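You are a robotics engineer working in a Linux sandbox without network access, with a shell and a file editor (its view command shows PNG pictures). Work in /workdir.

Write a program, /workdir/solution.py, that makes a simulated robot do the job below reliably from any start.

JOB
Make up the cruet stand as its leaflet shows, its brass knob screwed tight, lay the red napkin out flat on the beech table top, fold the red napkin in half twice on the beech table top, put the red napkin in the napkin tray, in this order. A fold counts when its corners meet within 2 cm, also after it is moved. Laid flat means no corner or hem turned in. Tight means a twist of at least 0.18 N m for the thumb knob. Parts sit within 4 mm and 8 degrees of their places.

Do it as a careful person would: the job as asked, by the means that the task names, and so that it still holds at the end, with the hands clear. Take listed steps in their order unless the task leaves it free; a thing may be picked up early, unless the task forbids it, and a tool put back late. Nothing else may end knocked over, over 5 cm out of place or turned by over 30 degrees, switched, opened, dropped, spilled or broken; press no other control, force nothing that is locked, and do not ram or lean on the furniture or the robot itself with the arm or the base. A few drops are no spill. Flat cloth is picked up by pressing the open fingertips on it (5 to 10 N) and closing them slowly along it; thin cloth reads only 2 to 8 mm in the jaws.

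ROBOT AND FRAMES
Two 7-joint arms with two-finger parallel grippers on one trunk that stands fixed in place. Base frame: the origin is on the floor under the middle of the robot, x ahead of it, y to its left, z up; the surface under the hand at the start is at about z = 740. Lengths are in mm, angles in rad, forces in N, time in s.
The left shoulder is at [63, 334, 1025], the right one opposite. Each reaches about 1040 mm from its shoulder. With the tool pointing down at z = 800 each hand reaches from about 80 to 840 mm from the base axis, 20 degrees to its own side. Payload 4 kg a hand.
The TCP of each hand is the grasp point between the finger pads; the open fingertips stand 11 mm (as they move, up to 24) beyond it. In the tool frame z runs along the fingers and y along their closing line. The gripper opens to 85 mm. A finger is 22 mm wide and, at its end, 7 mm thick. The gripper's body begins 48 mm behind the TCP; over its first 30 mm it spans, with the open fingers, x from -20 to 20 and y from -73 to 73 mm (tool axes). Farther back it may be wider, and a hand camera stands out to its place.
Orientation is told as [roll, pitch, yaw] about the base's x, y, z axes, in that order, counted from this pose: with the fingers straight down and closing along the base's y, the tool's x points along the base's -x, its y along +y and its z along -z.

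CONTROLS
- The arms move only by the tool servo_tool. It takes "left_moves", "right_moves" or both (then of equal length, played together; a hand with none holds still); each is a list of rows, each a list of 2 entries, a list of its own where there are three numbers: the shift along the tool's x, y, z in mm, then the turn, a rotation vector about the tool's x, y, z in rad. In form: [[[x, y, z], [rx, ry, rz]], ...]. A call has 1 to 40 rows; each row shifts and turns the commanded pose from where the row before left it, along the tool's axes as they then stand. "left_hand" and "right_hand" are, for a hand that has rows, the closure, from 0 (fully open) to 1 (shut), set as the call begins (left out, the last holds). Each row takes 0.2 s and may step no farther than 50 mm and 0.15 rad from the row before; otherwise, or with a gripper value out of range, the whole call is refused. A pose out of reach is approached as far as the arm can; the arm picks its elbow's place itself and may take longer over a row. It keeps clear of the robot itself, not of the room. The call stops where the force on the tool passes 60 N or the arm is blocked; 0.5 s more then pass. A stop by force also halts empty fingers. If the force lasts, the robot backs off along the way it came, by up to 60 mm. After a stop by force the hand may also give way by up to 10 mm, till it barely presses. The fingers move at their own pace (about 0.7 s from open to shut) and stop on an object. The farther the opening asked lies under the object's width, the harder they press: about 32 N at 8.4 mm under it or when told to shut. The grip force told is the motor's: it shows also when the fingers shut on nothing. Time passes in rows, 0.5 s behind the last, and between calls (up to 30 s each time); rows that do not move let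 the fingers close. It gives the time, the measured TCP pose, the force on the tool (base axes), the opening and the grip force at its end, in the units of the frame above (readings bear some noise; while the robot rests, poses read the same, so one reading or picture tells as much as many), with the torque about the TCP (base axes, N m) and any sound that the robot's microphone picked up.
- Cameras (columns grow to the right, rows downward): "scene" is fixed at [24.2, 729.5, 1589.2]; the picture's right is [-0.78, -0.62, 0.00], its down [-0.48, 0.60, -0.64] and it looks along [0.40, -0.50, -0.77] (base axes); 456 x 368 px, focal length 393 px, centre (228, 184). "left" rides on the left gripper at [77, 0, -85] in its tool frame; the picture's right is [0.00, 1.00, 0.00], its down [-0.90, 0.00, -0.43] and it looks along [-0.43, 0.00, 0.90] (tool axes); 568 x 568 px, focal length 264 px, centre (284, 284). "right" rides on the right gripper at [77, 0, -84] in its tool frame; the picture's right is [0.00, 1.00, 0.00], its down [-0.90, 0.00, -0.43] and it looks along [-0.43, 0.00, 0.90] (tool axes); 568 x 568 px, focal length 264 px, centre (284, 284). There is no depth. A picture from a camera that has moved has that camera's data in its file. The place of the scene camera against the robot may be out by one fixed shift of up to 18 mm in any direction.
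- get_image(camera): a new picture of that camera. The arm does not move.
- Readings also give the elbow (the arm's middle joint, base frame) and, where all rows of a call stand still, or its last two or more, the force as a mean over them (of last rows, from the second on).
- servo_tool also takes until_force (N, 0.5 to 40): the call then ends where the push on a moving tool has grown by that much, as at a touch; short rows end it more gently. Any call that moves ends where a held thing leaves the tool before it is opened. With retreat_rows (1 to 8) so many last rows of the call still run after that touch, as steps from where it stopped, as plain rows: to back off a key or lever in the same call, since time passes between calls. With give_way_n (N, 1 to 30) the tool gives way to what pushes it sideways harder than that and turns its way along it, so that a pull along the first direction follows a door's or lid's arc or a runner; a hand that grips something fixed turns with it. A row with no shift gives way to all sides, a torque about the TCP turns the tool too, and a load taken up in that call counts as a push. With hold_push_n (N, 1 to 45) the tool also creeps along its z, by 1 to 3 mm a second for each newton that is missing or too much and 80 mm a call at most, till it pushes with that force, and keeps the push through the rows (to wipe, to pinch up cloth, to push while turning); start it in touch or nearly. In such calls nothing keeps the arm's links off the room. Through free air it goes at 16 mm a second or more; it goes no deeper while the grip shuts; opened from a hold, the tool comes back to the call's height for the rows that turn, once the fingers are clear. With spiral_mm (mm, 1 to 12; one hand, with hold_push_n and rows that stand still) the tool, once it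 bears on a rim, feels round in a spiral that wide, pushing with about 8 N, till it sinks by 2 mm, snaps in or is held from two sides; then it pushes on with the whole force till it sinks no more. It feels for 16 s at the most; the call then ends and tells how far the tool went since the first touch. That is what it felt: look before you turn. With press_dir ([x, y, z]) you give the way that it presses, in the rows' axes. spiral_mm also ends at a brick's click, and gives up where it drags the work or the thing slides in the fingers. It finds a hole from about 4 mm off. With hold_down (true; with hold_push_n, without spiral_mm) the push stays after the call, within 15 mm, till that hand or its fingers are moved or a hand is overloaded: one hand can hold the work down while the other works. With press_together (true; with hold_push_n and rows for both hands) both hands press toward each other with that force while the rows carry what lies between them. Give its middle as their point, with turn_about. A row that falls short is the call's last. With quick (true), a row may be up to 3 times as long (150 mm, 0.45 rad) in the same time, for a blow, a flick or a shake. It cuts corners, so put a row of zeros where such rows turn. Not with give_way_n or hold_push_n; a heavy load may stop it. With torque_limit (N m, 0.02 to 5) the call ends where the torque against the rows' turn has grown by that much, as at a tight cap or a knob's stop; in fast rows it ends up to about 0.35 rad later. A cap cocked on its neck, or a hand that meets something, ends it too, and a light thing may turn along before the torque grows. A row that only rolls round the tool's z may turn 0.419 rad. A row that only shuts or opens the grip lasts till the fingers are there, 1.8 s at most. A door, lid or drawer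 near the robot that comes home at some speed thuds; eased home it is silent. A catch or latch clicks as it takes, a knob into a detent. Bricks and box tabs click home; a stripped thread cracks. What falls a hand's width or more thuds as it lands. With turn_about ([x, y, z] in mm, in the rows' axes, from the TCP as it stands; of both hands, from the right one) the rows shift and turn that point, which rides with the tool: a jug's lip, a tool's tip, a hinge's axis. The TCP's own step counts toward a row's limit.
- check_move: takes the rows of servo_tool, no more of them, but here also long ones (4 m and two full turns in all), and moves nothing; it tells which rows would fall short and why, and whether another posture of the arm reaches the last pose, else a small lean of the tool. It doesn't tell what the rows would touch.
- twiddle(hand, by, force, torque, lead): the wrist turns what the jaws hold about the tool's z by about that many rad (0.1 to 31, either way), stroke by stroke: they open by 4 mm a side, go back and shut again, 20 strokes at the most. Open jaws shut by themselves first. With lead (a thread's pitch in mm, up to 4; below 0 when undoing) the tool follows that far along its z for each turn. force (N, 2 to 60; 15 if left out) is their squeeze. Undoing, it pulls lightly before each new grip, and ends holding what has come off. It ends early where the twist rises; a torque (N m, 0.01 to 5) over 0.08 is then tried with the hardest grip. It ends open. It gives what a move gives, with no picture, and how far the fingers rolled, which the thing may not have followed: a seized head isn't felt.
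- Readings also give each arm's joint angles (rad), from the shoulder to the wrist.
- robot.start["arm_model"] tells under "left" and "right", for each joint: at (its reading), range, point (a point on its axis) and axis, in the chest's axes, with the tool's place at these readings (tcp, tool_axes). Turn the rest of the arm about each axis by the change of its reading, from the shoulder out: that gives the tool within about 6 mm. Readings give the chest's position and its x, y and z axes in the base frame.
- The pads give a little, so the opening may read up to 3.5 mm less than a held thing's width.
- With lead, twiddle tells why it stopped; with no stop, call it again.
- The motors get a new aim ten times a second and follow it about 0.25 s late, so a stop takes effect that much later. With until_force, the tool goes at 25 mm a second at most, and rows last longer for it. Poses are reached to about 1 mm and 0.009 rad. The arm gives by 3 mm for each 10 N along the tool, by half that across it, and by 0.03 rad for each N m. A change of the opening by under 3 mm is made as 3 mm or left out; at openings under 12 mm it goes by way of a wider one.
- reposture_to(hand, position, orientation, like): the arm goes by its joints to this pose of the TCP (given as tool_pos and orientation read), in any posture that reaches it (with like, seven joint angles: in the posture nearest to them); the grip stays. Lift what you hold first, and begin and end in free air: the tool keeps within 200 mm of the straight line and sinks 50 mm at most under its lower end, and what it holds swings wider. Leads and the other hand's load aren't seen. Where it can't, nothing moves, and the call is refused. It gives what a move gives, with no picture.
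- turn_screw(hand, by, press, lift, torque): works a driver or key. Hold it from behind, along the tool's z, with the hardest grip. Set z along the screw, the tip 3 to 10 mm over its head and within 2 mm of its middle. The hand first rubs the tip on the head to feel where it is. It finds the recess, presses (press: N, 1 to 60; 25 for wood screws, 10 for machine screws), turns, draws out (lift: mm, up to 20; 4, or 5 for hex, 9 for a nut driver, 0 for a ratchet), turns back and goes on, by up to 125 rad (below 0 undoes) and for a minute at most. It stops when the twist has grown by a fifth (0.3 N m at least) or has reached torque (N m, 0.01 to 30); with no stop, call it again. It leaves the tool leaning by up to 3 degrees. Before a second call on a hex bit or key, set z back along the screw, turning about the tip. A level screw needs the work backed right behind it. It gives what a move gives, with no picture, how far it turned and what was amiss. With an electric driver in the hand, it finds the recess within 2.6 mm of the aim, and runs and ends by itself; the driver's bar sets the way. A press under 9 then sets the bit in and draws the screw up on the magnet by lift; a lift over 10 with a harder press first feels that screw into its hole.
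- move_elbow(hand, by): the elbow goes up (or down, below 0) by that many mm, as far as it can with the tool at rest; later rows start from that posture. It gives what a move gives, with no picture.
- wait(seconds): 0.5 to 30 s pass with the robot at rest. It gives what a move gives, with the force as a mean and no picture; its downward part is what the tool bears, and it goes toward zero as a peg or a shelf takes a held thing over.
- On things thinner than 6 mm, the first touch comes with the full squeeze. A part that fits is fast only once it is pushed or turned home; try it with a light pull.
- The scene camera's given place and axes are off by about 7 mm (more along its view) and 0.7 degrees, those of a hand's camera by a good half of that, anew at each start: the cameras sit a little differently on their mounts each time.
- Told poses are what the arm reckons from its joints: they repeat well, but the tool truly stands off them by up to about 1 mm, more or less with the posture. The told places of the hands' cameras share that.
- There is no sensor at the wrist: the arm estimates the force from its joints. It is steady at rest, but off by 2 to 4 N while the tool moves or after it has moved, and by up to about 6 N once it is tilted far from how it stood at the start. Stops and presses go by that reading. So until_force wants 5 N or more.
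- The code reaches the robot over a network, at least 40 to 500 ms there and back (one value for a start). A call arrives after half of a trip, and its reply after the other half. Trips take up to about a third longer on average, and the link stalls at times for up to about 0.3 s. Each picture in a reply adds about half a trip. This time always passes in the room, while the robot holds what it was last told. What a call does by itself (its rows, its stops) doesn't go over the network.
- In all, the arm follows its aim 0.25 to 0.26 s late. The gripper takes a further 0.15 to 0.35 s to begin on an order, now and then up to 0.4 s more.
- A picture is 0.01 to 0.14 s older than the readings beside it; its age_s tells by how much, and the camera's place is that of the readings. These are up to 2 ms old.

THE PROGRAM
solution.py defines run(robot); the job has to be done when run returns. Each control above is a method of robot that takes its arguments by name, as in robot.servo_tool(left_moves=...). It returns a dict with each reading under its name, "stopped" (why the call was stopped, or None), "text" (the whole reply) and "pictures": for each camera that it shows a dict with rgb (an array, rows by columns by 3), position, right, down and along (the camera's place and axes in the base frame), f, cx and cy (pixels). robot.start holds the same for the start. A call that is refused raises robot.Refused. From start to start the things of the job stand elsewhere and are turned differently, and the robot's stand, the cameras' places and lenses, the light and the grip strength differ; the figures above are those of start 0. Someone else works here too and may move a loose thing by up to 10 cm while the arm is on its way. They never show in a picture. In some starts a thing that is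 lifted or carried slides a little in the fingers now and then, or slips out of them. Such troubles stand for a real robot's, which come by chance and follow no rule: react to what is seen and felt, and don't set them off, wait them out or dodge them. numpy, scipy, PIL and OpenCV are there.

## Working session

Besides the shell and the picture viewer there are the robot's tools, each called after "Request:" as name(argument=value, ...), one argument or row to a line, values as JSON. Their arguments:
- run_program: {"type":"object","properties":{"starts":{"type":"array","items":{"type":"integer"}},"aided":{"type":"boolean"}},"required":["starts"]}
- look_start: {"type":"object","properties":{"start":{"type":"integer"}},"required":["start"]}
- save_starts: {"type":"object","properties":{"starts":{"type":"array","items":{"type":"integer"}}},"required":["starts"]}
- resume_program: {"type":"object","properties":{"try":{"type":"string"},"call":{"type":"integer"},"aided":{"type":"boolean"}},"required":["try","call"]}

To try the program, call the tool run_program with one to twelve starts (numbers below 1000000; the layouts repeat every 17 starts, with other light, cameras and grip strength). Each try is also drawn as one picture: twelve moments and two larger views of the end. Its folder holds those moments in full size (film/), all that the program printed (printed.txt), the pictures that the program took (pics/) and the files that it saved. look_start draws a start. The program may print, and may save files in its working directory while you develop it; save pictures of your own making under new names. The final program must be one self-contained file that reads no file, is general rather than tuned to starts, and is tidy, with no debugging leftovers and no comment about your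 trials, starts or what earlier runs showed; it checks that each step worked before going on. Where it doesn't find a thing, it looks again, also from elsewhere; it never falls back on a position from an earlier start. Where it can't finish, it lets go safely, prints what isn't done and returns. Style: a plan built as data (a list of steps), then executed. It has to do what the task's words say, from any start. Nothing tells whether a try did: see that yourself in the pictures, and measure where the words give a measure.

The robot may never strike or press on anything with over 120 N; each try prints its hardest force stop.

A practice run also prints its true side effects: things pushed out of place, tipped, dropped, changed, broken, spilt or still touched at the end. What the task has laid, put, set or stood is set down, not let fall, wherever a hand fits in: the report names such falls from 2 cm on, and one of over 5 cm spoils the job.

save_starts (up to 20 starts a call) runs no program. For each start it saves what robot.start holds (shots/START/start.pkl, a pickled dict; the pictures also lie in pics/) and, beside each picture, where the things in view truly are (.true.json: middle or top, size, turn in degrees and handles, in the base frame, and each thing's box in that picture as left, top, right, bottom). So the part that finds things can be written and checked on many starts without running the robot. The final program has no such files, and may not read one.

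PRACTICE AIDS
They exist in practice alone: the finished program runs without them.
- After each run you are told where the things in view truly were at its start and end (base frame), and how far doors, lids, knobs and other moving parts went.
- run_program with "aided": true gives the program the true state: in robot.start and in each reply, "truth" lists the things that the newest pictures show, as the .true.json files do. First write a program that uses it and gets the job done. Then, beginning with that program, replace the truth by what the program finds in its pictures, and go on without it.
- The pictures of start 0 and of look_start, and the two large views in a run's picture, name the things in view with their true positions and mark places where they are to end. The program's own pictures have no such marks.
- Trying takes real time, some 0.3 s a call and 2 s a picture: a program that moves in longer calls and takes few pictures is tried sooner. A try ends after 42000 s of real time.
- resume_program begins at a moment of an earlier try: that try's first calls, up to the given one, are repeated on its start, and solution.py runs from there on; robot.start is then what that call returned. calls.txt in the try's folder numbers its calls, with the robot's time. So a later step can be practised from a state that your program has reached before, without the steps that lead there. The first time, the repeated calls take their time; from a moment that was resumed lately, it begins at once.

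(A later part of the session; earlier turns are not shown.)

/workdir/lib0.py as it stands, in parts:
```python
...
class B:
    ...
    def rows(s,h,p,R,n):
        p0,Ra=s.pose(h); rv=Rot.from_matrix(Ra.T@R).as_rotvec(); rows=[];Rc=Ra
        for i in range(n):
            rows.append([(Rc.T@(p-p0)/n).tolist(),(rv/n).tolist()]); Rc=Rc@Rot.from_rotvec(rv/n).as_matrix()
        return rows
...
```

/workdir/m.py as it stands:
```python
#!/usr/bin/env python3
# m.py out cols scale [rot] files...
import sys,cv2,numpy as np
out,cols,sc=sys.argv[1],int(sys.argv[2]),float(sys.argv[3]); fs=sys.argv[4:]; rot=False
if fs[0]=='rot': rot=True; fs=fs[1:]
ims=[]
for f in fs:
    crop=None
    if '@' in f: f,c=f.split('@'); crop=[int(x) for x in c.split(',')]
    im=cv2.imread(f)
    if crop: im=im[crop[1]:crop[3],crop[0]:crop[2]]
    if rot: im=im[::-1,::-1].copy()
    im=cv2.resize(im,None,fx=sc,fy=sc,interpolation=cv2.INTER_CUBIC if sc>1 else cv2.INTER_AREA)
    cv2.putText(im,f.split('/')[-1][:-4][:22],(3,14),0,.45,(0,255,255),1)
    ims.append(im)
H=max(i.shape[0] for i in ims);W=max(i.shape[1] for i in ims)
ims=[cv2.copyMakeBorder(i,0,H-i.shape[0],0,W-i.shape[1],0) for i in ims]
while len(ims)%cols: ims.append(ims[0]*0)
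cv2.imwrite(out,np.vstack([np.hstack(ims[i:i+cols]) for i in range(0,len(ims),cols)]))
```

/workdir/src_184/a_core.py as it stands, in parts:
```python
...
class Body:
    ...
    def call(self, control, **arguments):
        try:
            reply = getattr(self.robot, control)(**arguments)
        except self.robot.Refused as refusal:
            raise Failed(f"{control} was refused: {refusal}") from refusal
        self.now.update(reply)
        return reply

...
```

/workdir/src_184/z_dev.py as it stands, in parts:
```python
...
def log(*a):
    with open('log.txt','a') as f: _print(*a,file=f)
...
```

```bash
cd /workdir; cat > t7.py <<'E'
import re,glob,ast,numpy as np,sys
for run in sys.argv[1:]:
  O={'packet':[],'stowed':[]}
  for f in sorted(sum((glob.glob(f'/workdir/runs/{r}_*/log.txt') for r in run.split(',')),[])):
    ids=None
    for l in open(f):
        if m:=re.match(r'>>   pulled +#\d+ (\[\[.*?\]\])',l):
            C=np.array(eval(m[1])); o=np.argsort(C[:,2]); B=sorted(o[:2],key=lambda i:C[i,1]); T=sorted(o[2:],key=lambda i:C[i,1]); ids=[B[0],T[0],T[1],B[1]]
        elif (m:=re.match(r'>> (packet|stowed) call.*order (\d+) (\[.*?\]) (\[\[.*\]\])',l)) and ids:
            C=np.zeros((4,3)); C[[int(c) for c in m[2][1:]]]=eval(m[4]); C=C[ids][:,:2]
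            if np.ptp(C,axis=0).max()<33: O[m[1]].append(C-C.mean(0))
  for k,v in O.items(): v=np.array(v); print(run,k,len(v),'RB RT LT LB mean',v.mean(0).round().astype(int).tolist(),'sd',v.std(0).round().astype(int).tolist())
E
python3 t7.py 182,183 184; grep -B4 -m1 'no longer' runs/184_start190/log.txt | cut -c1-200; python3 m.py v/a.png 6 0.65 $(grep -l . runs/184_start187/s*look.png | tail -5) $(ls runs/184_start190/s*look.png | sed -n 9p)
```

```text
182,183 packet 11 RB RT LT LB mean [[1, 0], [-3, 1], [2, -2], [0, 1]] sd [[4, 2], [4, 2], [4, 3], [5, 2]]
182,183 stowed 9 RB RT LT LB mean [[4, -2], [0, -2], [-1, -2], [-4, 6]] sd [[4, 3], [3, 2], [3, 5], [6, 3]]
184 packet 15 RB RT LT LB mean [[-2, -3], [-5, 2], [3, -2], [4, 3]] sd [[4, 3], [5, 5], [5, 5], [5, 3]]
184 stowed 10 RB RT LT LB mean [[0, -5], [-5, 1], [2, -2], [3, 6]] sd [[4, 3], [5, 5], [3, 3], [5, 4]]
#702 1422.6 servo L6 [307.5, 350.6, 904.2] [0.0, 0.0, -2.47] q[2.3, 0.0, 0.7, -0.6] F[-2, 1, 1] w36.0 g0.1  [1s] 
#703 1423.9 servo L2 [339.8, 310.9, 833.9] [0.0, 0.0, -2.48] q[2.3, 0.0, 0.5, -0.8] F[0, 0, 0] w36.0 g0.1 R2 [476.0, 140.1, 835.0] [0.0, 0.0, -2.46] q[1.1, -0.2, 1.2, -0.0] F[-3, 1, 0] w36.8 g0.0  [1s
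#704   pic left [[326.0, 329.0, 773.0], [506.0, 144.0, 761.0], [353.0, 15.0, 741.0], [390.0, 117.0, 741.0]] 0.41
#705   pic right [[326.0, 329.0, 773.0], [506.0, 144.0, 761.0], [353.0, 15.0, 741.0], [390.0, 117.0, 741.0]] 0.41
!! FAILED lay the napkin out flat 705 the napkin is no longer where it was 
```

View /workdir/v/a.png

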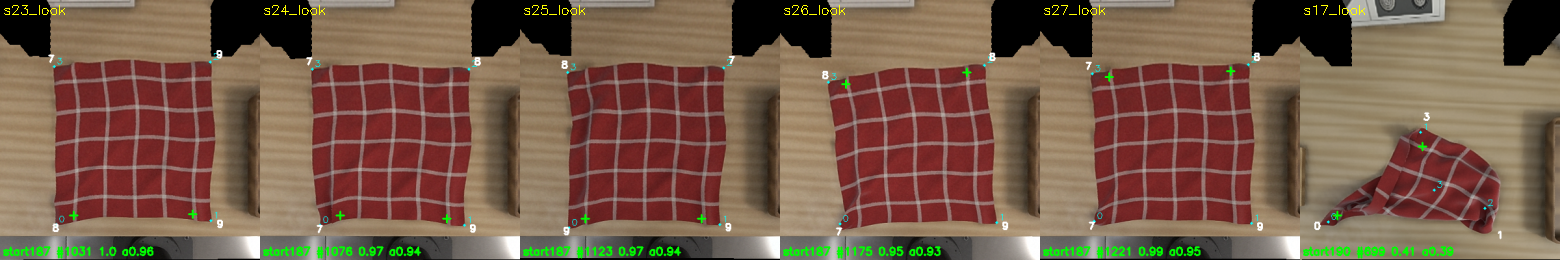

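```bash
cd /workdir; cat > t8.py <<'E'
import re,glob,ast,numpy as np,sys
for f in sorted(sum((glob.glob(f'/workdir/runs/{r}*/log.txt') for r in sys.argv[1:]),[])):
    on=False
    for l in open(f):
        if l.startswith('== STEP'): on=bool(re.match(r'== STEP fold the napkin in half \d',l)); rows=[]; C=None
        elif on and (m:=re.match(r'#\d+ +pic \w+ (\[\[.*\]\])',l)) and C is None: C=np.array(eval(m[1])); rows=[]
        elif on and l[0]=='#' and 'servo' in l:
            rows.append({m[1]:(np.array(eval(m[3])),eval(m[4]),float(m[5]),int(m[2])) for m in re.finditer(r' ([LR])(\d+) (\[.*?\]).*?F(\[.*?\]) w(\S+)',l)})
        elif on and (m:=re.match(r'>>   taut(\d+)',l)) and C is not None:
            i=next(i for i,r in enumerate(rows) if len(r)==2 and r['L'][3]==7 and r['L'][2]>40); o=[]
            for h,s in (('L',1),('R',-1)):
                idle=next(r[h] for r in rows[i-1::-1] if h in r); a,b=rows[i][h],rows[i+1][h]; c=C[np.argmin(np.linalg.norm(C[:,:2]-a[0][:2],axis=1))]
                o.append(f"{h} {(a[0]-c)[0]:3.0f} {s*(c-a[0])[1]:3.0f} cz{c[2]-740:2.0f} z{a[0][2]-760:4.1f} {b[0][2]-760:4.1f} F{idle[1][2]:2d} {a[1][2]:2d} {b[1][2]:2d}")
            print(f.split('start')[1][:3],m[1],*o,'' if 225<int(m[1])<236 else '<<'); on=False
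E
python3 t8.py 184_start187 184_start192 184_start196 183_start164 183_start173 183_start182
```

```text
164 230 L  13  30 cz 1 z 2.5  5.6 F 1  4  6 R   7  29 cz 1 z 2.8  5.8 F 0  5  4 
164 247 L   7  34 cz 1 z 2.9  5.3 F 1  2  6 R   6  33 cz 3 z 2.7  5.6 F 0  8  6 <<
164 231 L   7  35 cz 1 z 2.3  5.4 F 1  6  8 R   7  35 cz 3 z 2.6  5.6 F 2  6  5 
164 230 L  11  35 cz 4 z 2.4  5.5 F-1  7  4 R   8  28 cz 1 z 2.5  5.7 F 0  6  4 
173 247 L   9  35 cz 2 z 2.5  5.2 F-1  7  6 R  14  34 cz10 z 2.4  5.3 F 1  7  6 <<
173 229 L  19  33 cz 1 z 2.3  5.3 F-1  7  7 R  14  35 cz 9 z 2.3  5.2 F 0  7  5 
173 231 L  14  35 cz 1 z 2.3  5.3 F 0  7  8 R  13  32 cz11 z 2.3  5.1 F 0  7  5 
182 244 L  14  34 cz 1 z 4.7  5.4 F 1  2  6 R  15  36 cz 5 z 2.3  5.2 F 1  7  5 <<
182 230 L  15  33 cz 1 z 2.5  5.4 F 1  6  5 R  15  37 cz 2 z 2.5  5.4 F 1  7  8 
182 229 L   8  35 cz10 z 2.4  5.3 F 1  7  8 R  12  33 cz 1 z 2.4  5.2 F 0  7  8 
187 229 L  14  30 cz 3 z 2.2  5.1 F 0  8  7 R  12  36 cz 1 z 2.4  5.6 F 1  7  7 
187 229 L  15  33 cz 1 z 2.3  5.3 F-1  6  3 R  13  35 cz 4 z 2.2  5.6 F 0  7  6 
187 229 L  14  26 cz 2 z 2.6  5.3 F 1  4  4 R  12  35 cz 2 z 2.4  5.3 F 1  6  4 
187 218 L  17  37 cz 1 z 2.4  7.0 F-2  7  8 R  12  37 cz 3 z 2.3  5.8 F 2  5  5 <<
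187 197 L  20  42 cz 1 z 2.5  5.6 F-1  8  6 R  14  35 cz 3 z 2.5  5.5 F 2  8  5 <<
187 261 L  19  34 cz 1 z 2.3  6.0 F-2  8  8 R  11  37 cz 2 z 2.2  5.3 F 1  9  7 <<
187 244 L   5  43 cz 1 z 2.5  5.8 F-1  9  9 R  10  34 cz 4 z 2.4  5.3 F 1  7  8 <<
187 245 L   6  41 cz 1 z 2.9  6.0 F-2  7  7 R  12  34 cz 3 z 2.6  5.4 F 1  6  7 <<
192 229 L  11  37 cz 1 z 2.1  5.1 F 0  7  6 R  17  30 cz 4 z 2.4  5.5 F 0  6  6 
192 232 L   9  35 cz 1 z 2.1  5.2 F-1  6  7 R  13  36 cz 1 z 2.5  5.6 F 0  7  7 
192 231 L  10  34 cz 2 z 2.2  5.3 F 0  6  6 R  15  34 cz 1 z 2.4  5.4 F 0  6  6 
192 230 L  18  32 cz 1 z 2.0  5.4 F 0  8  6 R  14  38 cz 1 z 2.5  5.2 F 0  7  5 
196 229 L  12  32 cz 1 z 2.5  5.5 F 2  6  8 R   9  34 cz 1 z 2.4  5.3 F 2  7  6 
196 230 L  14  32 cz 1 z 2.4  5.6 F 1  3  7 R  16  35 cz 1 z 2.5  5.3 F 0  7  8 
196 230 L   7  32 cz 4 z 2.5  5.9 F 1  5  8 R  12  33 cz 1 z 2.9  5.3 F 2  3  9 
```

```bash
cd /workdir && wc -l src/* && cat fin.py && cat mk.sh && cat src/y_plan.py src/z_dev.py
```

```text
   264 src/a_core.py
   225 src/b_vision.py
   396 src/c_things.py
    74 src/d_place.py
   557 src/e_cruet.py
    70 src/f_boxes.py
   165 src/f_cloth.py
   294 src/g_hands.py
   474 src/h_napkin.py
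    74 src/y_plan.py
    38 src/z_dev.py
  2631 total
"""final build: strip the development hooks"""
import glob,re,ast
src=''.join(open(f).read() for f in sorted(glob.glob('/workdir/src/[a-y]_*.py')))
out=[l for l in src.split('\n') if not re.match(r'\s*(DEV|log)\(',l)]
s='\n'.join(out); assert 'DEV' not in s and '_n[' not in s and not re.search(r'(?<![.\w])log\(',s)
tree=ast.parse(s); open('/workdir/solution.py','w').write(s)
names=[n.name for n in ast.walk(tree) if isinstance(n,(ast.FunctionDef,ast.ClassDef))]+[t.id for n in tree.body if isinstance(n,ast.Assign) for x in n.targets for t in ast.walk(x) if isinstance(t,ast.Name)]
print('unused:',[n for n in names if len(re.findall(r'\b'+n+r'\b',s))<2 and n not in('run','__init__')])
for f in ast.walk(tree):
    if isinstance(f,ast.FunctionDef):
        st={n.id for n in ast.walk(f) if isinstance(n,ast.Name) and isinstance(n.ctx,ast.Store)}|{a.arg for a in f.args.args}; ld={n.id for n in ast.walk(f) if isinstance(n,ast.Name) and isinstance(n.ctx,ast.Load)}
        if st-ld-{'_','self'}: print('unused in',f.name,st-ld-{'_','self'})
import builtins
known=set(dir(builtins))|{n.id for n in ast.walk(tree) if isinstance(n,ast.Name) and isinstance(n.ctx,ast.Store)}|set(names)|{a.arg for a in ast.walk(tree) if isinstance(a,ast.arg)}|{a.asname or a.name for a in ast.walk(tree) if isinstance(a,ast.alias)}|{h.name for h in ast.walk(tree) if isinstance(h,ast.ExceptHandler)}
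print('undefined:',{n.id for n in ast.walk(tree) if isinstance(n,ast.Name)}-known,'lines',len(out),'widest',max(map(len,out)))
#!/bin/bash
cd /workdir; (cat src/[a-y]_*.py src/z_dev.py; echo "S=${S:-0}"; cat "$@") > solution.py; python3 -m py_compile solution.py


# ---------------------------------------------------------------- the plan

Step = collections.namedtuple("Step", "name action let_go back", defaults=[0])
TROUBLES = (Failed, ArithmeticError, LookupError, ValueError, cv2.error)
TRIES = 6
PATIENCE = 3600  # seconds after which a failed step is not tried again


def make_plan(cruet, napkin):
    """The steps in their order, each with its way to free the hands and how many steps to go back after a failure."""
    def fitting(shape):
        return functools.partial(cruet.fit, shape)

    def checking(length):
        return functools.partial(napkin.check_fold, length)

    return [Step("find the cruet stand and its parts", cruet.survey, cruet.let_go),
            Step("put the post over the rod", fitting(POST), cruet.let_go),
            Step("start the knob on the thread", cruet.start_knob, cruet.let_go),
            Step("screw the knob down", cruet.tighten_knob, cruet.let_go),
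            Step("bring the wells within reach", cruet.bring_stand_in_reach, cruet.let_go),
            *(Step(f"put the {shape.name} in its well", fitting(shape), cruet.let_go) for shape in BOTTLES),
            Step("make room on the beech top", cruet.clear_stand_away, cruet.let_go),
            Step("make sure the knob is tight", cruet.tighten_knob, cruet.let_go),
            Step("check the cruet stand", cruet.check, cruet.let_go),
            Step("find the tray and the basket", napkin.survey, napkin.let_go),
            Step("lay the napkin out flat", napkin.lay_flat, napkin.let_go),
            Step("fold the napkin in half", napkin.fold_once, napkin.let_go, back=1),
            Step("check the first fold", checking(SIDE), napkin.let_go, back=2),
            Step("fold the napkin in half again", napkin.fold_twice, napkin.let_go, back=1),
            Step("check the second fold", checking(HALF), napkin.let_go, back=4),
            Step("put the napkin in the tray", napkin.stow, napkin.let_go, back=1),
            Step("check the napkin in the tray", napkin.check_tray, napkin.let_go, back=6),
            Step("draw the hand clear", functools.partial(napkin.place.park, "right"), napkin.let_go)]


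def carry_out(step):
    """Do a step and tell whether it worked; if it did not, the hands are freed."""
    try:
        log("== STEP", step.name, _n[0])
        step.action()
        return True
    except TROUBLES as trouble:
        print(f"Trouble with '{step.name}': {trouble}")
        log("!! FAILED", step.name, _n[0], trouble, "" if isinstance(trouble, Failed) else __import__("traceback").format_exc())
    try:
        step.let_go()
    except TROUBLES as trouble:
        print(f"Trouble while letting go: {trouble}")
        log("!! LETGO", trouble)
    return False


def execute(plan, body):
    index, failures = 0, collections.Counter()
    while index < len(plan):
        step = plan[index]
        if carry_out(step):
            index += 1
            continue
        failures[step.name] += 1
        if failures[step.name] >= TRIES or body.now["time_s"] > PATIENCE:
            print("Not done:", "; ".join(left.name for left in plan[index:]))
            return
        index -= step.back
    print("All steps are done.")


def run(robot):
    place = Workplace(robot)
    cruet = Cruet(place)
    execute(make_plan(cruet, Napkin(place, cruet)), place.body)

# ---- development aids
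import time as _time, json as _json, pickle as _pickle, os as _os
_call=Body.call
_n=[0]
def log(*a):
    with open('log.txt','a') as f: _print(*a,file=f)
import builtins as _b
_print=_b.print
def _logged(self,control,**a):
    t=_time.time(); r=_call(self,control,**a); _n[0]+=1
    hs=[h for h in HANDS if h+'_moves' in a or a.get('hand')==h]
    if control=='get_image':
        if SAVE_PICS:
            c=dict(r['pictures'][a['camera']]); c['png']=cv2.imencode('.jpg',c.pop('rgb'),[cv2.IMWRITE_JPEG_QUALITY,93,cv2.IMWRITE_JPEG_SAMPLING_FACTOR,cv2.IMWRITE_JPEG_SAMPLING_FACTOR_444])[1]
            with open('data.pkl','ab') as f: _pickle.dump(dict(n=_n[0],cam=a['camera'],pic=c,truth=r.get('truth'),tag=TAG[0],now={k:v for k,v in self.now.items() if k.startswith(('left_','right_'))}),f)
        n=[t for t in (r.get('truth') or []) if t['name']=='red napkin']
        if DEV_LOG: log(f'#{_n[0]}   pic',a['camera'],*([n[0].get('own_corners'),n[0].get('lies_open')] if n else []))
        return r
    extra={k:str(v)[:150] for k,v in r.items() if not k.startswith(('left_','right_','chest','left joints','right joints','stopped')) and k not in('text','truth','pictures','time_s')}
    if DEV_LOG and 'time_s' in r: log(f"#{_n[0]} {r['time_s']} {control[:5]}",*[f"{h[0].upper()}{len(a.get(h+'_moves',[]))} {np.round(r[h+'_tool_pos'],1).tolist()} {np.round(r[h+'_orientation'],2).tolist()} q{np.round(r[h+'_joint angles'][3:],1).tolist()} F{np.round(r[h+'_wrist_force']).astype(int).tolist()} w{r[h+'_grip_width']} g{r[h+'_grip_force']}" for h in hs],(r['stopped'] or '')[:75],f'[{_time.time()-t:.0f}s]',extra or '')
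    return r
DEV_LOG=True
SAVE_PICS=True
TAG=['']
Body.call=_logged
_init=Body.__init__
def _init2(self,robot):
    if 'arm_model' not in robot.start:
        robot.start['arm_model']=_pickle.load(open('/workdir/shots/0/start.pkl','rb'))['arm_model']
    if 'left_tool_pos' not in robot.start: robot.start.update(robot.wait(seconds=0.5))
    _init(self,robot)
Body.__init__=_init2
def thing(b,name):
    for t in b.now.get('truth') or []:
        if t['name']==name and 'centre' in t: return t
def pic(b,c): return b.call('get_image',camera=c)['pictures'][c]
def DEV(*a): pass
```

```bash
cd /workdir && cat src/h_napkin.py
```

```text
# ---------------------------------------------------------------- the napkin's steps

HALF = SIDE / 2


class Napkin:
    """Spreading, folding and stowing the napkin."""

    def __init__(self, place, cruet):
        self.place, self.body, self.cruet = place, place.body, cruet
        self.hands = ClothHands(place)
        self.tray = self.basket = self.spot = self.cloth = self.jutting = self.laid_by = None
        self.surveys, self.stalls, self.folded, self.ply, self.depth = 0, 0, False, 2.2, 0

    # ---- looking

    def survey(self):
        """Find the tray and the basket, and choose the spot on the beech top with the most room."""
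        place = self.place
        aside = 45 * heading(2.4 * self.surveys) * min(self.surveys, 1)
        self.surveys += 1
        self.body.heeds_losses = False
        place.park("left")
        views = [place.view_from("right", aside + [x, y, 1060], down(0, lean))
                 for x, y, lean in ((420, -350, 0), (420, -50, 0), (600, -50, 0.2), (600, -350, 0.2))]
        if self.spot is None:
            calibrate(place.eyes["right"], views)
        self.tray, self.basket = (find_box(views, kind, place.table) for kind in (TRAY, BASKET))
        spots = mesh(max(place.table.front + 180, 480) + np.arange(0, 30, 10),
                     place.table.left - np.arange(340, 560, 5), LYING).reshape(-1, 3)
        cloud = self.obstacles()
        room = (np.abs(spots[:, None, :2] - cloud[None, cloud[:, 2] < 790, :2]) - [30, 0]).max(2).min(1)
        self.spot = spots[np.argmax(np.minimum(room, 215) - 0.15 * np.abs(spots[:, 1] - 30))]

    def obstacles(self):
        return np.vstack([self.cruet.obstacles(None)[::3], *(part for box in (self.tray, self.basket) for part in (box.cloud(), box.lid()))])

    def look(self):
        """The napkin as it shows from over the work spot, else from other sides."""
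        self.hands.part()
        self.place.park("left")
        views = [self.place.view_from("right", at(self.spot, 1040), TOOL_DOWN)]
        for aside in ([120, -220, 0], [-60, -220, 0], [0, 120, 0], None):
            try:
                self.cloth = Cloth(views, self.spot, 480)
                if self.cloth.is_whole() or aside is None:
                    return self.cloth
            except Failed:
                if aside is None:
                    raise
            views.append(self.place.view_from("right", at(self.spot + aside, 1060), down(0, 0.2 * (aside[0] > 0))))

    # ---- spreading

    def draw_out(self, box):
        """Drag the napkin from a box onto the work spot by a corner of it; if it lies folded, by the top layer's."""
        place, hands, hand = self.place, self.hands, "right"
        place.park(hand)
        yaw = bearing(box.middle - self.body.arms[hand].shoulder)
        views = [place.view_from(hand, at(box.middle - 110 * heading(yaw), 930), down(yaw, 0.25))]
        if box is self.basket:
            box = self.basket = find_box(views, BASKET, place.table)
        heap, goal = Cloth(views, box.middle, 170, box.kind.floor + 8), self.spot + [-135, 165, 0]
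        corner = min((box.point(box.kind.half * signs, box.kind.floor) for signs in itertools.product((1, -1), repeat=2)),
                     key=lambda point: apart(point, goal - 65 * LEFTWARD))
        if box is self.tray:
            corner = heap.tip(-AHEAD - LEFTWARD) + [22, 35, 0]
        closing = box.axes[:, 1]
        axes, rim = hands.level_axes(hand, corner, closing), box.cloud()
        spots = heap.plane[::3, ::3].reshape(-1, 3) + UP * (11 * abs(axes[2, 0]) - 8)
        spots = spots[np.all([heap.covers(spots + by * closing) for by in (-20, 0, 20)], 0) & (box.outside_by(spots) < -12)]
        point = next((spot for spot in spots[np.argsort(np.linalg.norm(spots - corner, axis=1))]
                      if clearance(*tips_at(spot, axes, 36), 36, rim) > 7), None)
        if point is None:
            raise Failed(f"the fingers find no place to take the napkin in the {box.kind.name}")
        hands.pinch(heap, {hand: point}, closing, {hand: axes}, 36)
        self.drag(hand, point, closing, goal)

    def drag(self, hand, point, closing, goal, height=75):
        """Draw the pinched napkin to a point of the table, at first so high above it, and let go."""
        hands, way, axes = self.hands, unit(at(goal - point, 0)), self.body.aim[hand][1]
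        stops = (at(point + min(9000 / height, apart(point, goal) / 2) * way, TABLE + height),
                 at(goal - min(100, apart(point, goal) / 3) * way, TABLE + max(35, height / 3.6)), at(goal, TABLE + 10))

        def winds_up(turned):
            poses = [hands.reaching(hand, stop, turned) for stop in stops]
            return any(abs(self.body.foresee(hand, poses[:count])[0][6]) > 2.7 for count in (1, 2, 3))

        yaws = wrap(2 * (bearing(way) - bearing(closing))) / 2 + np.array(sorted(np.arange(-2.4, 2.5, 0.3), key=abs))
        choices = [down(bearing(axes[:, 1]) - np.pi / 2 + yaw) for yaw in yaws if abs(yaw) < 2]
        turned = next(itertools.filterfalse(winds_up, choices), axes)
        hands.lead({hand: at(hands.tips(hand), TABLE + min(height, 200))}, {hand: axes})
        for stop in stops:
            hands.lead({hand: stop}, {hand: turned})
        hands.release(hand, heading(bearing(turned[:, 1])))
        self.laid_by = None

    def pinch_axes(self, points):
        """Tool axes with which both hands can pinch at {hand: point}, if there are any."""
        line, cloud = unit(points["left"] - points["right"]), self.obstacles()
        poses = {h: self.hands.reaching(h, points[h], facing(line), 48) for h in HANDS}
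        stretch = max(self.body.arms[hand].stretch(*pose) for hand, pose in poses.items())
        if apart(*points.values()) > 170 and (abs(line[0]) < 0.8 or stretch < 0.93) and all(
                points[h][0] > self.place.table.front + 12 and abs(pose[1][2, 1]) < 0.04 and pose[1][2, 2] < -0.93
                and clearance(*pose, 48, cloud) > 6 for h, pose in poses.items()):
            return {hand: pose[1] for hand, pose in poses.items()}
        return None

    def holds(self, cloth):
        """Pairs of points to lift the napkin by, the best first: neighbouring corners, else tips far apart.

        Hung from opposite corners it would fold onto itself, so a lone corner is taken some way along its edge."""
        options, peaks = [], cloth.peaks()
        pairs = list(itertools.permutations(peaks, 2))
        ends = {id(first): first.point for first, second in pairs if apart(first.point, second.point) > 345}
        for first, second in pairs:
            gap, points = apart(first.point, second.point), [p.point + 36 * p.inward for p in (first, second)]
            line = unit(second.point - first.point)
            apex = id(second) in ends and min(apart(first.point, end) for end in ends.values()) > 195
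            likely = first.likeness > 0.45 or cloth.area > 0.65 * SIDE ** 2 or apex
            if likely and 0.45 < first.inward @ line < 0.9 and 243 < gap < 345:
                inward = across(line) * np.sign(across(line) @ first.inward)
                options.append((1000 + 200 * (first.likeness + second.likeness) - abs(gap - SIDE) / 2,
                                [peak.point + along * line + 10 * inward for peak, along in ((first, 35), (second, -35))]))
                continue
            if first.likeness > 0.65 and gap > 345:
                for sign in (1, -1):
                    edge, inward = (turn(UP * side * np.pi / 4) @ first.inward for side in (sign, -sign))
                    length = apart(first.point, cloth.edge(first.point + 12 * first.inward, edge))
                    options.append((gap + length, [first.point + np.clip(length - 22, 21, 105) * edge + 26 * inward, points[1]]))
            options.append((gap, points))
        for peak, sign in itertools.product(peaks, (1, -1)):
            end = cloth.straight_end(peak.point, sign)
            length, line = apart(peak.point, end), unit(end - peak.point)
            if peak.likeness > 0.65 and 225 < length < 345 and not self.lies_double(cloth):
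                inward = across(line) * np.sign(across(line) @ peak.inward)
                options.append((250 + length, [cloth.edge(peak.point + along * line + 25 * inward, -inward) + 10 * inward
                                               for along in (35, length - 15)]))
        if self.laid_by and cloth.area < 0.7 * SIDE ** 2:
            options = [option for option in options if spatial.distance.cdist(option[1], self.laid_by).min(1).max() > 65]
        holds = []
        for _, points in sorted(options, key=lambda option: -option[0]):
            points = dict(zip(HANDS, sorted(map(cloth.onto, points), key=lambda point: -point[1])))
            if apart(*points.values()) > 0.6 * max(apart(*p) for _, p in options) and self.pinch_axes(points) \
                    and all(max(apart(points[h], other[h]) for h in HANDS) > 40 for other in holds):
                holds.append(points)
        return holds

    def lies_double(self, cloth):
        return cloth.area < SIDE ** 2 * (0.6 if self.stalls or self.folded else 0.5)

    def gather(self, cloth):
        """Drag the napkin onto the work spot with one hand, by the bit nearest to where that is to end.

        A folded one is drawn open by its top layer's corner, and a bundle is lifted so high that its layers fall apart."""
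        goal, far, cloud = self.spot + [-135, 165, 0], self.spot + [150, -160, 0], self.obstacles()
        small = cloth.area < 0.3 * SIDE ** 2
        peaks = sorted(cloth.peaks(), key=lambda peak: apart(peak.point, goal) - 1000 * (apart(peak.point, goal) > 150))
        if small:
            peaks.sort(key=lambda peak: peak.point @ (AHEAD + LEFTWARD) if self.folded else -peak.likeness)
        for peak, depth in itertools.product(peaks, (32, 55, 80)):
            point = peak.point + depth * peak.inward
            hand = "left" if point[1] > self.spot[1] + 80 else "right"
            closing = turn(UP * np.pi / 4) @ peak.inward if small else peak.inward
            axes = self.hands.level_axes(hand, point, closing)
            if point[0] > self.place.table.front + 16 and min(box.outside_by(point) for box in (self.tray, self.basket)) > 0 \
                    and clearance(*tips_at(point, axes, 48), 48, cloud) > 6 and not self.hands.cramped(hand, *tips_at(point, axes)):
                self.place.park(OTHER[hand])
                self.hands.pinch(cloth, {hand: point}, closing, {hand: axes}, 36 if small else 48)
                if small and not self.folded:
                    return self.drag(hand, far, closing, goal, 410)
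                return self.drag(hand, point, closing, goal if apart(point, goal) > 150 else self.spot + [100, -100, 0])
        raise Failed("the fingers find no place to take the napkin")

    def take(self, cloth, points):
        """Pinch the napkin with both hands, closing along the line between them; a narrow pinch takes just the top layer."""
        hands, line = self.hands, unit(points["left"] - points["right"])
        hands.pinch(cloth, points, line, {h: hands.reaching(h, points[h], facing(line), 48)[1] for h in HANDS},
                    36 if self.lies_double(cloth) else 48)
        DEV(self, "pinched", 2)

    def hang(self, points, widest):
        """Lift the napkin by two points and pull it taut between them over the work spot; tells the hands' distance."""
        hands, span = self.hands, apart(*points.values())
        hands.carry(sum(points.values()) / 2, unit(points["left"] - points["right"]), span, 110, 25)
        hands.carry(self.spot, LEFTWARD, span - 15, 335, 30)
        return hands.tauten(self.spot, 335, widest)

    def draw_down(self, span, way):
        """Lay the hanging napkin onto the work spot, drawing it one way along a lane with room for the hands.

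        Hung by two corners and drawn ahead, it goes over the table's edge, which combs its lower corners out."""
        if way[0] > 0 and 205 < span < 262:
            start = at([self.place.table.front - 32, self.spot[1]], LYING)
            end = self.spot[0] + 145 - start[0]
            profile = (0, 320), (0, 190), (90, 160), (200, 115), (end - 70, 60), (end, 10)
        else:
            hang = np.interp(span, [240, 340], [SIDE - 25, 235])
            start = np.maximum(self.spot - way * (hang - 90), [305, -np.inf, 0])
            profile = (0, hang + 30), (0, hang - 3), (70, hang - 38), (0.52 * hang, 0.58 * hang), (hang - 30, 60), (hang + 55, 10)
        stops, cloud = [(start + along * way, height) for along, height in profile], self.obstacles()

        def worth(lane):
            shift, slack = lane
            room = min(clearance(*tips_at(at(middle + (shift + sign * (span - slack + 52) / 2) * LEFTWARD, TABLE + height),
                                          down(np.pi), 52), 52, cloud) for middle, height in stops[3:] for sign in (1, -1))
            return min(room, 20) - 0.02 * abs(shift - max(span / 2 - 130, 0)) - 0.1 * slack

        shift, slack = max(itertools.product(np.arange(-60, 91, 15), (0, 40, 80, 120)), key=worth)
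        for middle, height in stops[:-1]:
            self.hands.carry(middle + shift * LEFTWARD, LEFTWARD, span - slack, height)
        self.hands.set_down(stops[-1][0] + shift * LEFTWARD, way, span - slack, (-18, -17, -14, -4, 0))
        self.laid_by = [at(self.hands.tips(hand), LYING) for hand in HANDS]

    def hem(self, cloth, outward):
        """Where the hands take the two corners of the spread napkin's far or near hem."""
        corners = {hand: cloth.corner(outward, sign * cloth.directions()[1]) for hand, sign in SIDES.items()}
        line, outward = crosswise(corners, outward)
        return {h: cloth.edge(corners[h] - 35 * sign * line - 25 * outward, outward) - 10 * outward for h, sign in SIDES.items()}

    def hems(self, cloth, flaws):
        """The hems to lift the napkin by: if it is spread, the sound one first; if it lies as a strip, the open one."""
        ahead, (length, depth), ways = cloth.directions()[0], cloth.size(), []
        if cloth.area > 0.88 * SIDE ** 2:
            ways = sorted((-ahead, ahead), key=lambda way: sum(way @ flaw > 0 for flaw in flaws))
        elif length > 270 and depth < 210 and cloth.area > 0.77 * length * depth:
            ways = [ahead * np.sign(ahead @ (cloth.middle - self.laid_by[0])) if self.laid_by else -ahead]
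        return [hem for hem in (self.hem(cloth, way) for way in ways) if self.pinch_axes(hem)]

    def lay_flat(self):
        """Hang the napkin up and lay it down till it is spread, with no corner turned in."""
        for _ in range(14):
            before, cloth = self.cloth, self.look()
            self.stalls = self.stalls + 1 if before and abs(cloth.area - before.area) < 0.06 * SIDE ** 2 else 0
            spread = cloth.area / SIDE ** 2
            flaws = cloth.flaws(0.55) if spread > 0.88 else []
            holds = self.hems(cloth, flaws) or self.holds(cloth)
            points = holds[self.stalls // 3 % len(holds)] if holds else None
< truncated lines 241-243 >
...         if spread > 0.915 and not flaws:
                return
            boxes = [box for box in (self.basket, self.tray) if np.mean(box.outside_by(cloth.outline) < 10) > 0.6]
            if boxes:
                self.draw_out(boxes[0])
            elif points and not (self.folded and spread < 0.3):
                way = AHEAD * np.sign(across(points["left"] - points["right"]) @ (cloth.middle - points["left"]))
                self.take(cloth, points)
                self.draw_down(self.hang(points, 380), AHEAD if flaws and self.stalls else way)
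            else:
                self.gather(cloth)
            self.folded = self.folded and bool(boxes)
        raise Failed("the napkin would not lie flat")

    # ---- folding

    def corners_ahead(self, expected, way, line, within):
        """The corners that the hands are to fold onto, as their own cameras show them."""
        seen = {h: Cloth([self.place.look(h).unmasked()], expected[h], 140).tip(1.3 * way + sign * line) + way
                for h, sign in SIDES.items()}
        log(">>   goals", *(g.round().astype(int).tolist() for g in seen.values()))
        return {hand: seen[hand] if apart(seen[hand], expected[hand]) < within else expected[hand] for hand in HANDS}

    def fold_once(self):
        """Hang the napkin by its near corners, draw its lower half onto the table over the edge and bring the upper half back."""
        hands, points, way = self.hands, self.hem(self.cloth, -self.cloth.directions()[0]), -AHEAD
        self.take(self.cloth, points)
        if not all(1.4 < self.body.width(hand) < 2.7 for hand in HANDS):
            hands.unpinch(crosswise(points, way)[0])
            raise Failed("the fingers did not take the corners cleanly")
        span = self.hang(points, 270)
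        if not 213 < span < 231:
            self.draw_down(span, way)
            raise Failed("the fingers took too much or too little of the corners")
        self.folded, self.laid_by, self.ply = True, None, max(map(self.body.width, HANDS))
        front = self.place.table.front
        hem = at([front + 36, max(self.tray.cloud()[:, 1].max() + 185, np.interp(front, [250, 400], [90, 30]))], LYING)
        for along, height in ((-68, 320), (-68, 215), (20, 170), (80, 135), (166, 135)):
            hands.carry(hem + along * AHEAD, LEFTWARD, span, height)
        DEV(self, "pulled", 2)
        goals = {hand: hem + sign * HALF * LEFTWARD for hand, sign in SIDES.items()}
        for within, stops in ((0, ((102, 115), (45, 64))), (40, ((20, 45),)), (15, ((12, 38),))):
            goals = self.corners_ahead(goals, -AHEAD, LEFTWARD, within) if within else goals
            DEV(self, "goal", 2)
            line, way = crosswise(goals, way)
            ends = {h: goals[h] - 15 * way - 46 * sign * line for h, sign in SIDES.items()}
            line, way = crosswise(ends, way)
            for back, height in stops:
                hands.carry(sum(ends.values()) / 2 - back * way, line, span, height, 15)
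        hands.set_down(sum(ends.values()) / 2, way, min(span, apart(*ends.values())), (12, 5, 0, 0, 0))

    def jut_spot(self, hand, cloth, twist, ys):
        """The first of these places along the table's edge with room for the folded napkin and for the hand that takes its corner."""
        cloud, side = self.obstacles(), SIDES[hand]
        length = cloth.size()[0]
        for least_yaw, y in itertools.product(np.arange(SPLAY[hand] - 0.01, -0.27, -0.1), ys):
            corner = at([self.place.table.front - JUT[hand], y], LYING)
            ahead, outward = ((cloud - corner) @ turn(UP * twist) * [1, side, 0]).T[:2]
            if not np.any((ahead < HALF + 12) & (-length - 12 < outward) & (outward < 26)) and all(
                    self.hands.clamping(hand, corner + [JUT[hand] - 18, slack, 0], cloud, least_yaw) for slack in (-6, 6)):
                return corner
        raise Failed("there is no room for the napkin at the table's edge")

    def jut(self, hand, twist, ys):
        """Slide the folded napkin till its near corner on this hand's side juts over the table's edge; tells where to take it."""
        place, side, cloth = self.place, SIDES[hand], self.cloth
        goal = self.jut_spot(hand, cloth, twist, ys)
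        place.park(OTHER[hand])
        for tries in range(4):
            view = place.view_from(hand, at([place.table.front + 45, cloth.middle[1] + 40 * side], 1000), down(np.pi))
            cloth = self.cloth = Cloth([view], cloth.middle, 330)
            ahead, left = cloth.directions()
            inner = cloth.edge(cloth.tip(side * left - ahead) + 35 * (ahead - side * left), side * left)
            near = inner - ahead * cloth.extent(inner, -ahead, -side * left, range(10, 30, 3))
            depth = cloth.extent(near + 60 * ahead, ahead, -side * left, range(45, 110, 5))
            brink = place.table.brink(view, near + 60 * side * left)
            if near[0] > brink - 12:
                self.depth = depth
            near = self.jutting = near - ahead * max(self.depth - depth, 0)
            goal[0] = brink - JUT[hand] - self.hands.shortfall
            DEV(self, "jut", 1, cloth)
            log(">>   by", (goal - near).round(), round(twist - bearing(ahead), 2), "depth", round(self.depth), "goal", goal)
            if np.all(np.abs([*(goal - near)[:2], twist - bearing(ahead)]) < np.array([4, 8, 0.05]) * (1 + tries / 3)):
                return cloth.edge(near + (brink - 6 - near[0]) * ahead - 25 * side * left, side * LEFTWARD) * [0, 1, 1] + (brink - 18) * AHEAD
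            offset = np.array([85, -80 * side, 0])
            self.hands.slide(hand, near + turn(UP * bearing(ahead)) @ offset, goal + turn(UP * twist) @ offset, (bearing(ahead), twist))
            cloth.middle = cloth.middle + goal - near
        raise Failed("the corner does not jut over the table's edge")

    def fold_twice(self):
        """Turn the left end of the strip over onto the right end, held by its corners and by its spine."""
        hands, arm = self.hands, self.body.arms["right"]
        ys = np.arange(100, 360, 5)
        easy = max(y for y in ys if arm.stretch(*tips_at([self.place.table.front + 137, y + 15, TABLE], TOOL_DOWN)) < 0.97)
        edge = self.jut("left", 0.17, sorted(ys[ys < easy + 45], key=lambda y: abs(y - easy)))
        ahead, left = self.cloth.directions()
        ends, goals = ({h: self.cloth.corner(way, -sign * ahead) for h, sign in SIDES.items()} for way in (left, -left))
        ends["left"] = self.jutting
        spine = self.cloth.edge(ends["right"] - 20 * ahead - 30 * left, left)
        leaned = [down(bearing(-ahead), lean) for lean in np.arange(0.08, -0.4, -0.04)]
        way = hands.clamp("left", edge, self.obstacles(), self.ply - 0.45)
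        hands.clasp(self.cloth, "right", spine, left, next((r for r in leaned if arm.stretch(*tips_at(spine, r)) < 0.985), leaned[-1]))
        held = {hand: hands.tips(hand) for hand in HANDS}
        yaws = np.array([bearing(way), 2 * bearing(left) - bearing(way)]) + np.pi / 2
        lands = {h: goals[h] + (ends[h] - held[h]) @ left * left + ((held[h] - ends[h]) @ ahead + 9 - 2 * sign) * ahead
                 for h, sign in SIDES.items()}
        for share, lead, lean in ((0.06, 0, 0.65), (0.18, 0, 0.45), (0.33, 0, 0.25), (0.5, 0, 0.1), (0.7, 0.03, 0), (0.85, 0.08, 0)):
            shares = {"left": share, "right": share + lead}
            hands.lead_close({h: at(held[h] + s * (lands[h] - held[h]), TABLE + min(108 * (4 * s * (1 - s)) ** 0.8, 210 - 200 * s))
                              for h, s in shares.items()},
                             {"left": down(np.interp(share, [0.3, 0.9], yaws), lean, -np.pi / 2),
                              "right": turn(AHEAD * 0.62 * share ** 2) @ down(bearing(-ahead), 0.24)})
            DEV(self, f"over{share}")
        hands.release("right", -left, 30)
        self.place.park("right")
        self.land_corner(goals["left"], lands["left"] - goals["left"], left, yaws[1])

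    def land_corner(self, goal, tab, left, yaw):
        """Lay the corner in the left hand onto the one under it, the fingers as flat as the room and the reach allow."""
        hands, arm, cloud = self.hands, self.body.arms["left"], self.obstacles()

        def fits(lean):
            pose = tips_at(goal + tab - 20 * left + (11 + 18 * np.sin(lean)) * UP, down(yaw, lean, np.pi / 2), 36)
            return clearance(*pose, 36, cloud) > 2 and arm.stretch(pose[0] + 70 * UP, pose[1]) < 0.95

        lean = next(filter(fits, np.arange(0.85, 0.3, -0.05)), 0.3)
        for within, stops in ((35, ((17, 25, 0.2),)), (12, ((7, 17, 0.75 * lean), (0, 12, lean)))):
            seen = Cloth([self.place.look("left").unmasked()], goal, 140).tip(across(left) - 1.5 * left)
            log(">>   goal", seen, goal)
            goal = seen if apart(seen, goal) < within else goal
            for back, height, slant in stops:
                hands.lead_close({"left": at(goal + tab + back * left, TABLE + height)}, {"left": down(yaw, slant, np.pi / 2)})
        DEV(self, "landed")
        hands.release("left", -left)
        DEV(self, "open")

    def close_up(self, corner, level, asides):
        """A corner as the right hand sees it from low down, from the first of these sideways shifts that leaves it room."""
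        hands, cloud, poses = self.hands, self.obstacles(), []
        for aside in asides:
            point = at(corner + [-10, aside, 0], TABLE + 66)
            poses.append(hands.reaching("right", point, hands.tipped({"right": point}, {"right": down(np.pi)})["right"], FULL_OPENING))
        position, axes = max(poses, key=lambda pose: min(clearance(*pose, FULL_OPENING, cloud), 8))
        self.place.travel("right", position, axes, opening=FULL_OPENING)
        self.body.go("right", position, axes)
        view = self.place.look("right")
        hands.rise(["right"], 110)
        return Cloth([view], corner, 110, level, 600)

    def check_corner(self, side, level):
        """Make sure that the layers meet at the near corner on one side, and that no tip stands up there."""
        ahead, left = self.cloth.directions()
        corner = self.cloth.tip(side * left - ahead)
        above = self.close_up(corner, level, -side * np.array([0, 25, 50, 75]))
        if not above.layers_meet(-ahead, side * left):
            raise Failed("the corners of the napkin do not meet")
        if above.stands_up(self.close_up(corner, level, [-side * 120]), -ahead, side * left):
            raise Failed("a corner of the napkin stands up")

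    def check_fold(self, length):
        """Make sure that the napkin lies on the table as a neat rectangle, so long from left to right, its corners together."""
        cloth = self.look()
        DEV(self, "strip" if length > HALF else "packet", 1, cloth)
        size = cloth.size()
        log(">>   size", size.round(), round(cloth.area / length / HALF, 2))
        if np.abs(size - [length, HALF]).max() > 40 or abs(cloth.area / (length * HALF) - 1) > 0.25:
            raise Failed("the napkin does not lie folded")
        if min(box.outside_by(cloth.outline).min() for box in (self.tray, self.basket)) < -12:
            raise Failed("the napkin does not lie on the table")
        for side in (1, -1) if length > HALF else (-1,):
            self.check_corner(side, LYING + 2 * SIDE / length)

    # ---- stowing

    def stow(self):
        """Draw the folded napkin by all four corners over the tray's rim, low, so that its layers stay together."""
        hands, hand = self.hands, "right"
        tray = self.tray = find_box([self.place.view_from(hand, at(self.tray.middle, 1040), TOOL_DOWN)], TRAY, self.place.table)
        edge = self.jut(hand, -0.08, self.cloth.tip(-LEFTWARD)[1] + np.arange(0, 320, 5))
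        way = hands.clamp(hand, edge, self.obstacles(), 1.4, lift=True)
        start, yaw = hands.tips(hand), wrap(4 * tray.angle) / 4
        ahead, right = heading(yaw), heading(yaw - np.pi / 2)
        stops = [(start + [10, -16, 4], 0.8), (start + [70, -66, 24], 0.8)]
        stops += [(tray.middle + back * -ahead + aside * right + height * UP, 0.53)
                  for back, aside, height in ((-40, -60, 110), (0, -18, 92), (44, 10, 46), (62, 25, 22), (72, 37, 14))]
        for point, lean in stops:
            hands.lead_close({hand: point}, {hand: down(bearing(way) - np.pi / 2, lean, bearing(-way))})
            DEV(self, "drag", 2)
        DEV(self, "low")
        hands.release(hand, way, 7)

    def check_tray(self):
        """Make sure that the napkin lies in the tray, still folded."""
        view = self.place.view_from("right", at(self.tray.middle, 1000), TOOL_DOWN)
        tray = find_box([view], TRAY, self.place.table)
        if apart(tray.middle, self.tray.middle) > 25:
            self.tray = tray
        cloth = self.cloth = Cloth([view], self.tray.middle, 200, TRAY.floor + 6)
        DEV(self, "stowed", 1, cloth)
        size = cloth.size()
        log(">>   size", size.round(), round(cloth.area / HALF ** 2, 2), round(self.tray.outside_by(cloth.outline).max()))
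        if self.tray.outside_by(cloth.outline).max() > 0 or size.max() > HALF + 50:
            raise Failed("the napkin does not lie folded in the tray")
        self.check_corner(-1, TRAY.floor + 5)

    def put_down(self):
        """Bring what the hands still hold down onto the table."""
        hands = self.hands
        hands.holding = tuple(hand for hand in hands.holding if not hands.empty([hand]))
        here = {hand: hands.tips(hand) for hand in hands.holding}
        axes, height = {h: self.body.aim[h][1] for h in here}, max((point[2] - TABLE for point in here.values()), default=0)
        if len(here) == 1 and height > 150:
            hand, = here
            hands.part()
            self.place.park(OTHER[hand])
            self.drag(hand, self.spot + [130, -130, 0], axes[hand][:, 1], self.spot + [-135, 165, 0], 340)
        elif here:
            hands.holding, middle = (), sum(here.values()) / len(here)
            inward = middle + AHEAD * max(self.place.table.front + 40 - min(point[0] for point in here.values()), 0)
            high, low = ((self.spot + 90 * AHEAD, height), (self.spot - 120 * AHEAD, 20)), ((inward, height + 10), (inward, 20))
            for goal, level in high if height > 150 else low:
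                hands.lead({h: at(p - middle + goal, TABLE + level) for h, p in here.items()}, axes)

    def let_go(self):
        """Put the napkin down and draw the hands clear, even if a part of that fails."""
        body, hands = self.body, self.hands
        for action in (lambda: body.play({hand: [body.aim[hand]] * 3 for hand in HANDS}), self.put_down,
                       lambda: hands.assume(dict(body.aim), 50), lambda: hands.rise(HANDS, 60), hands.part,
                       *(functools.partial(self.place.withdraw, hand) for hand in HANDS)):
            with contextlib.suppress(Failed):
                action()
        hands.holding = ()
```

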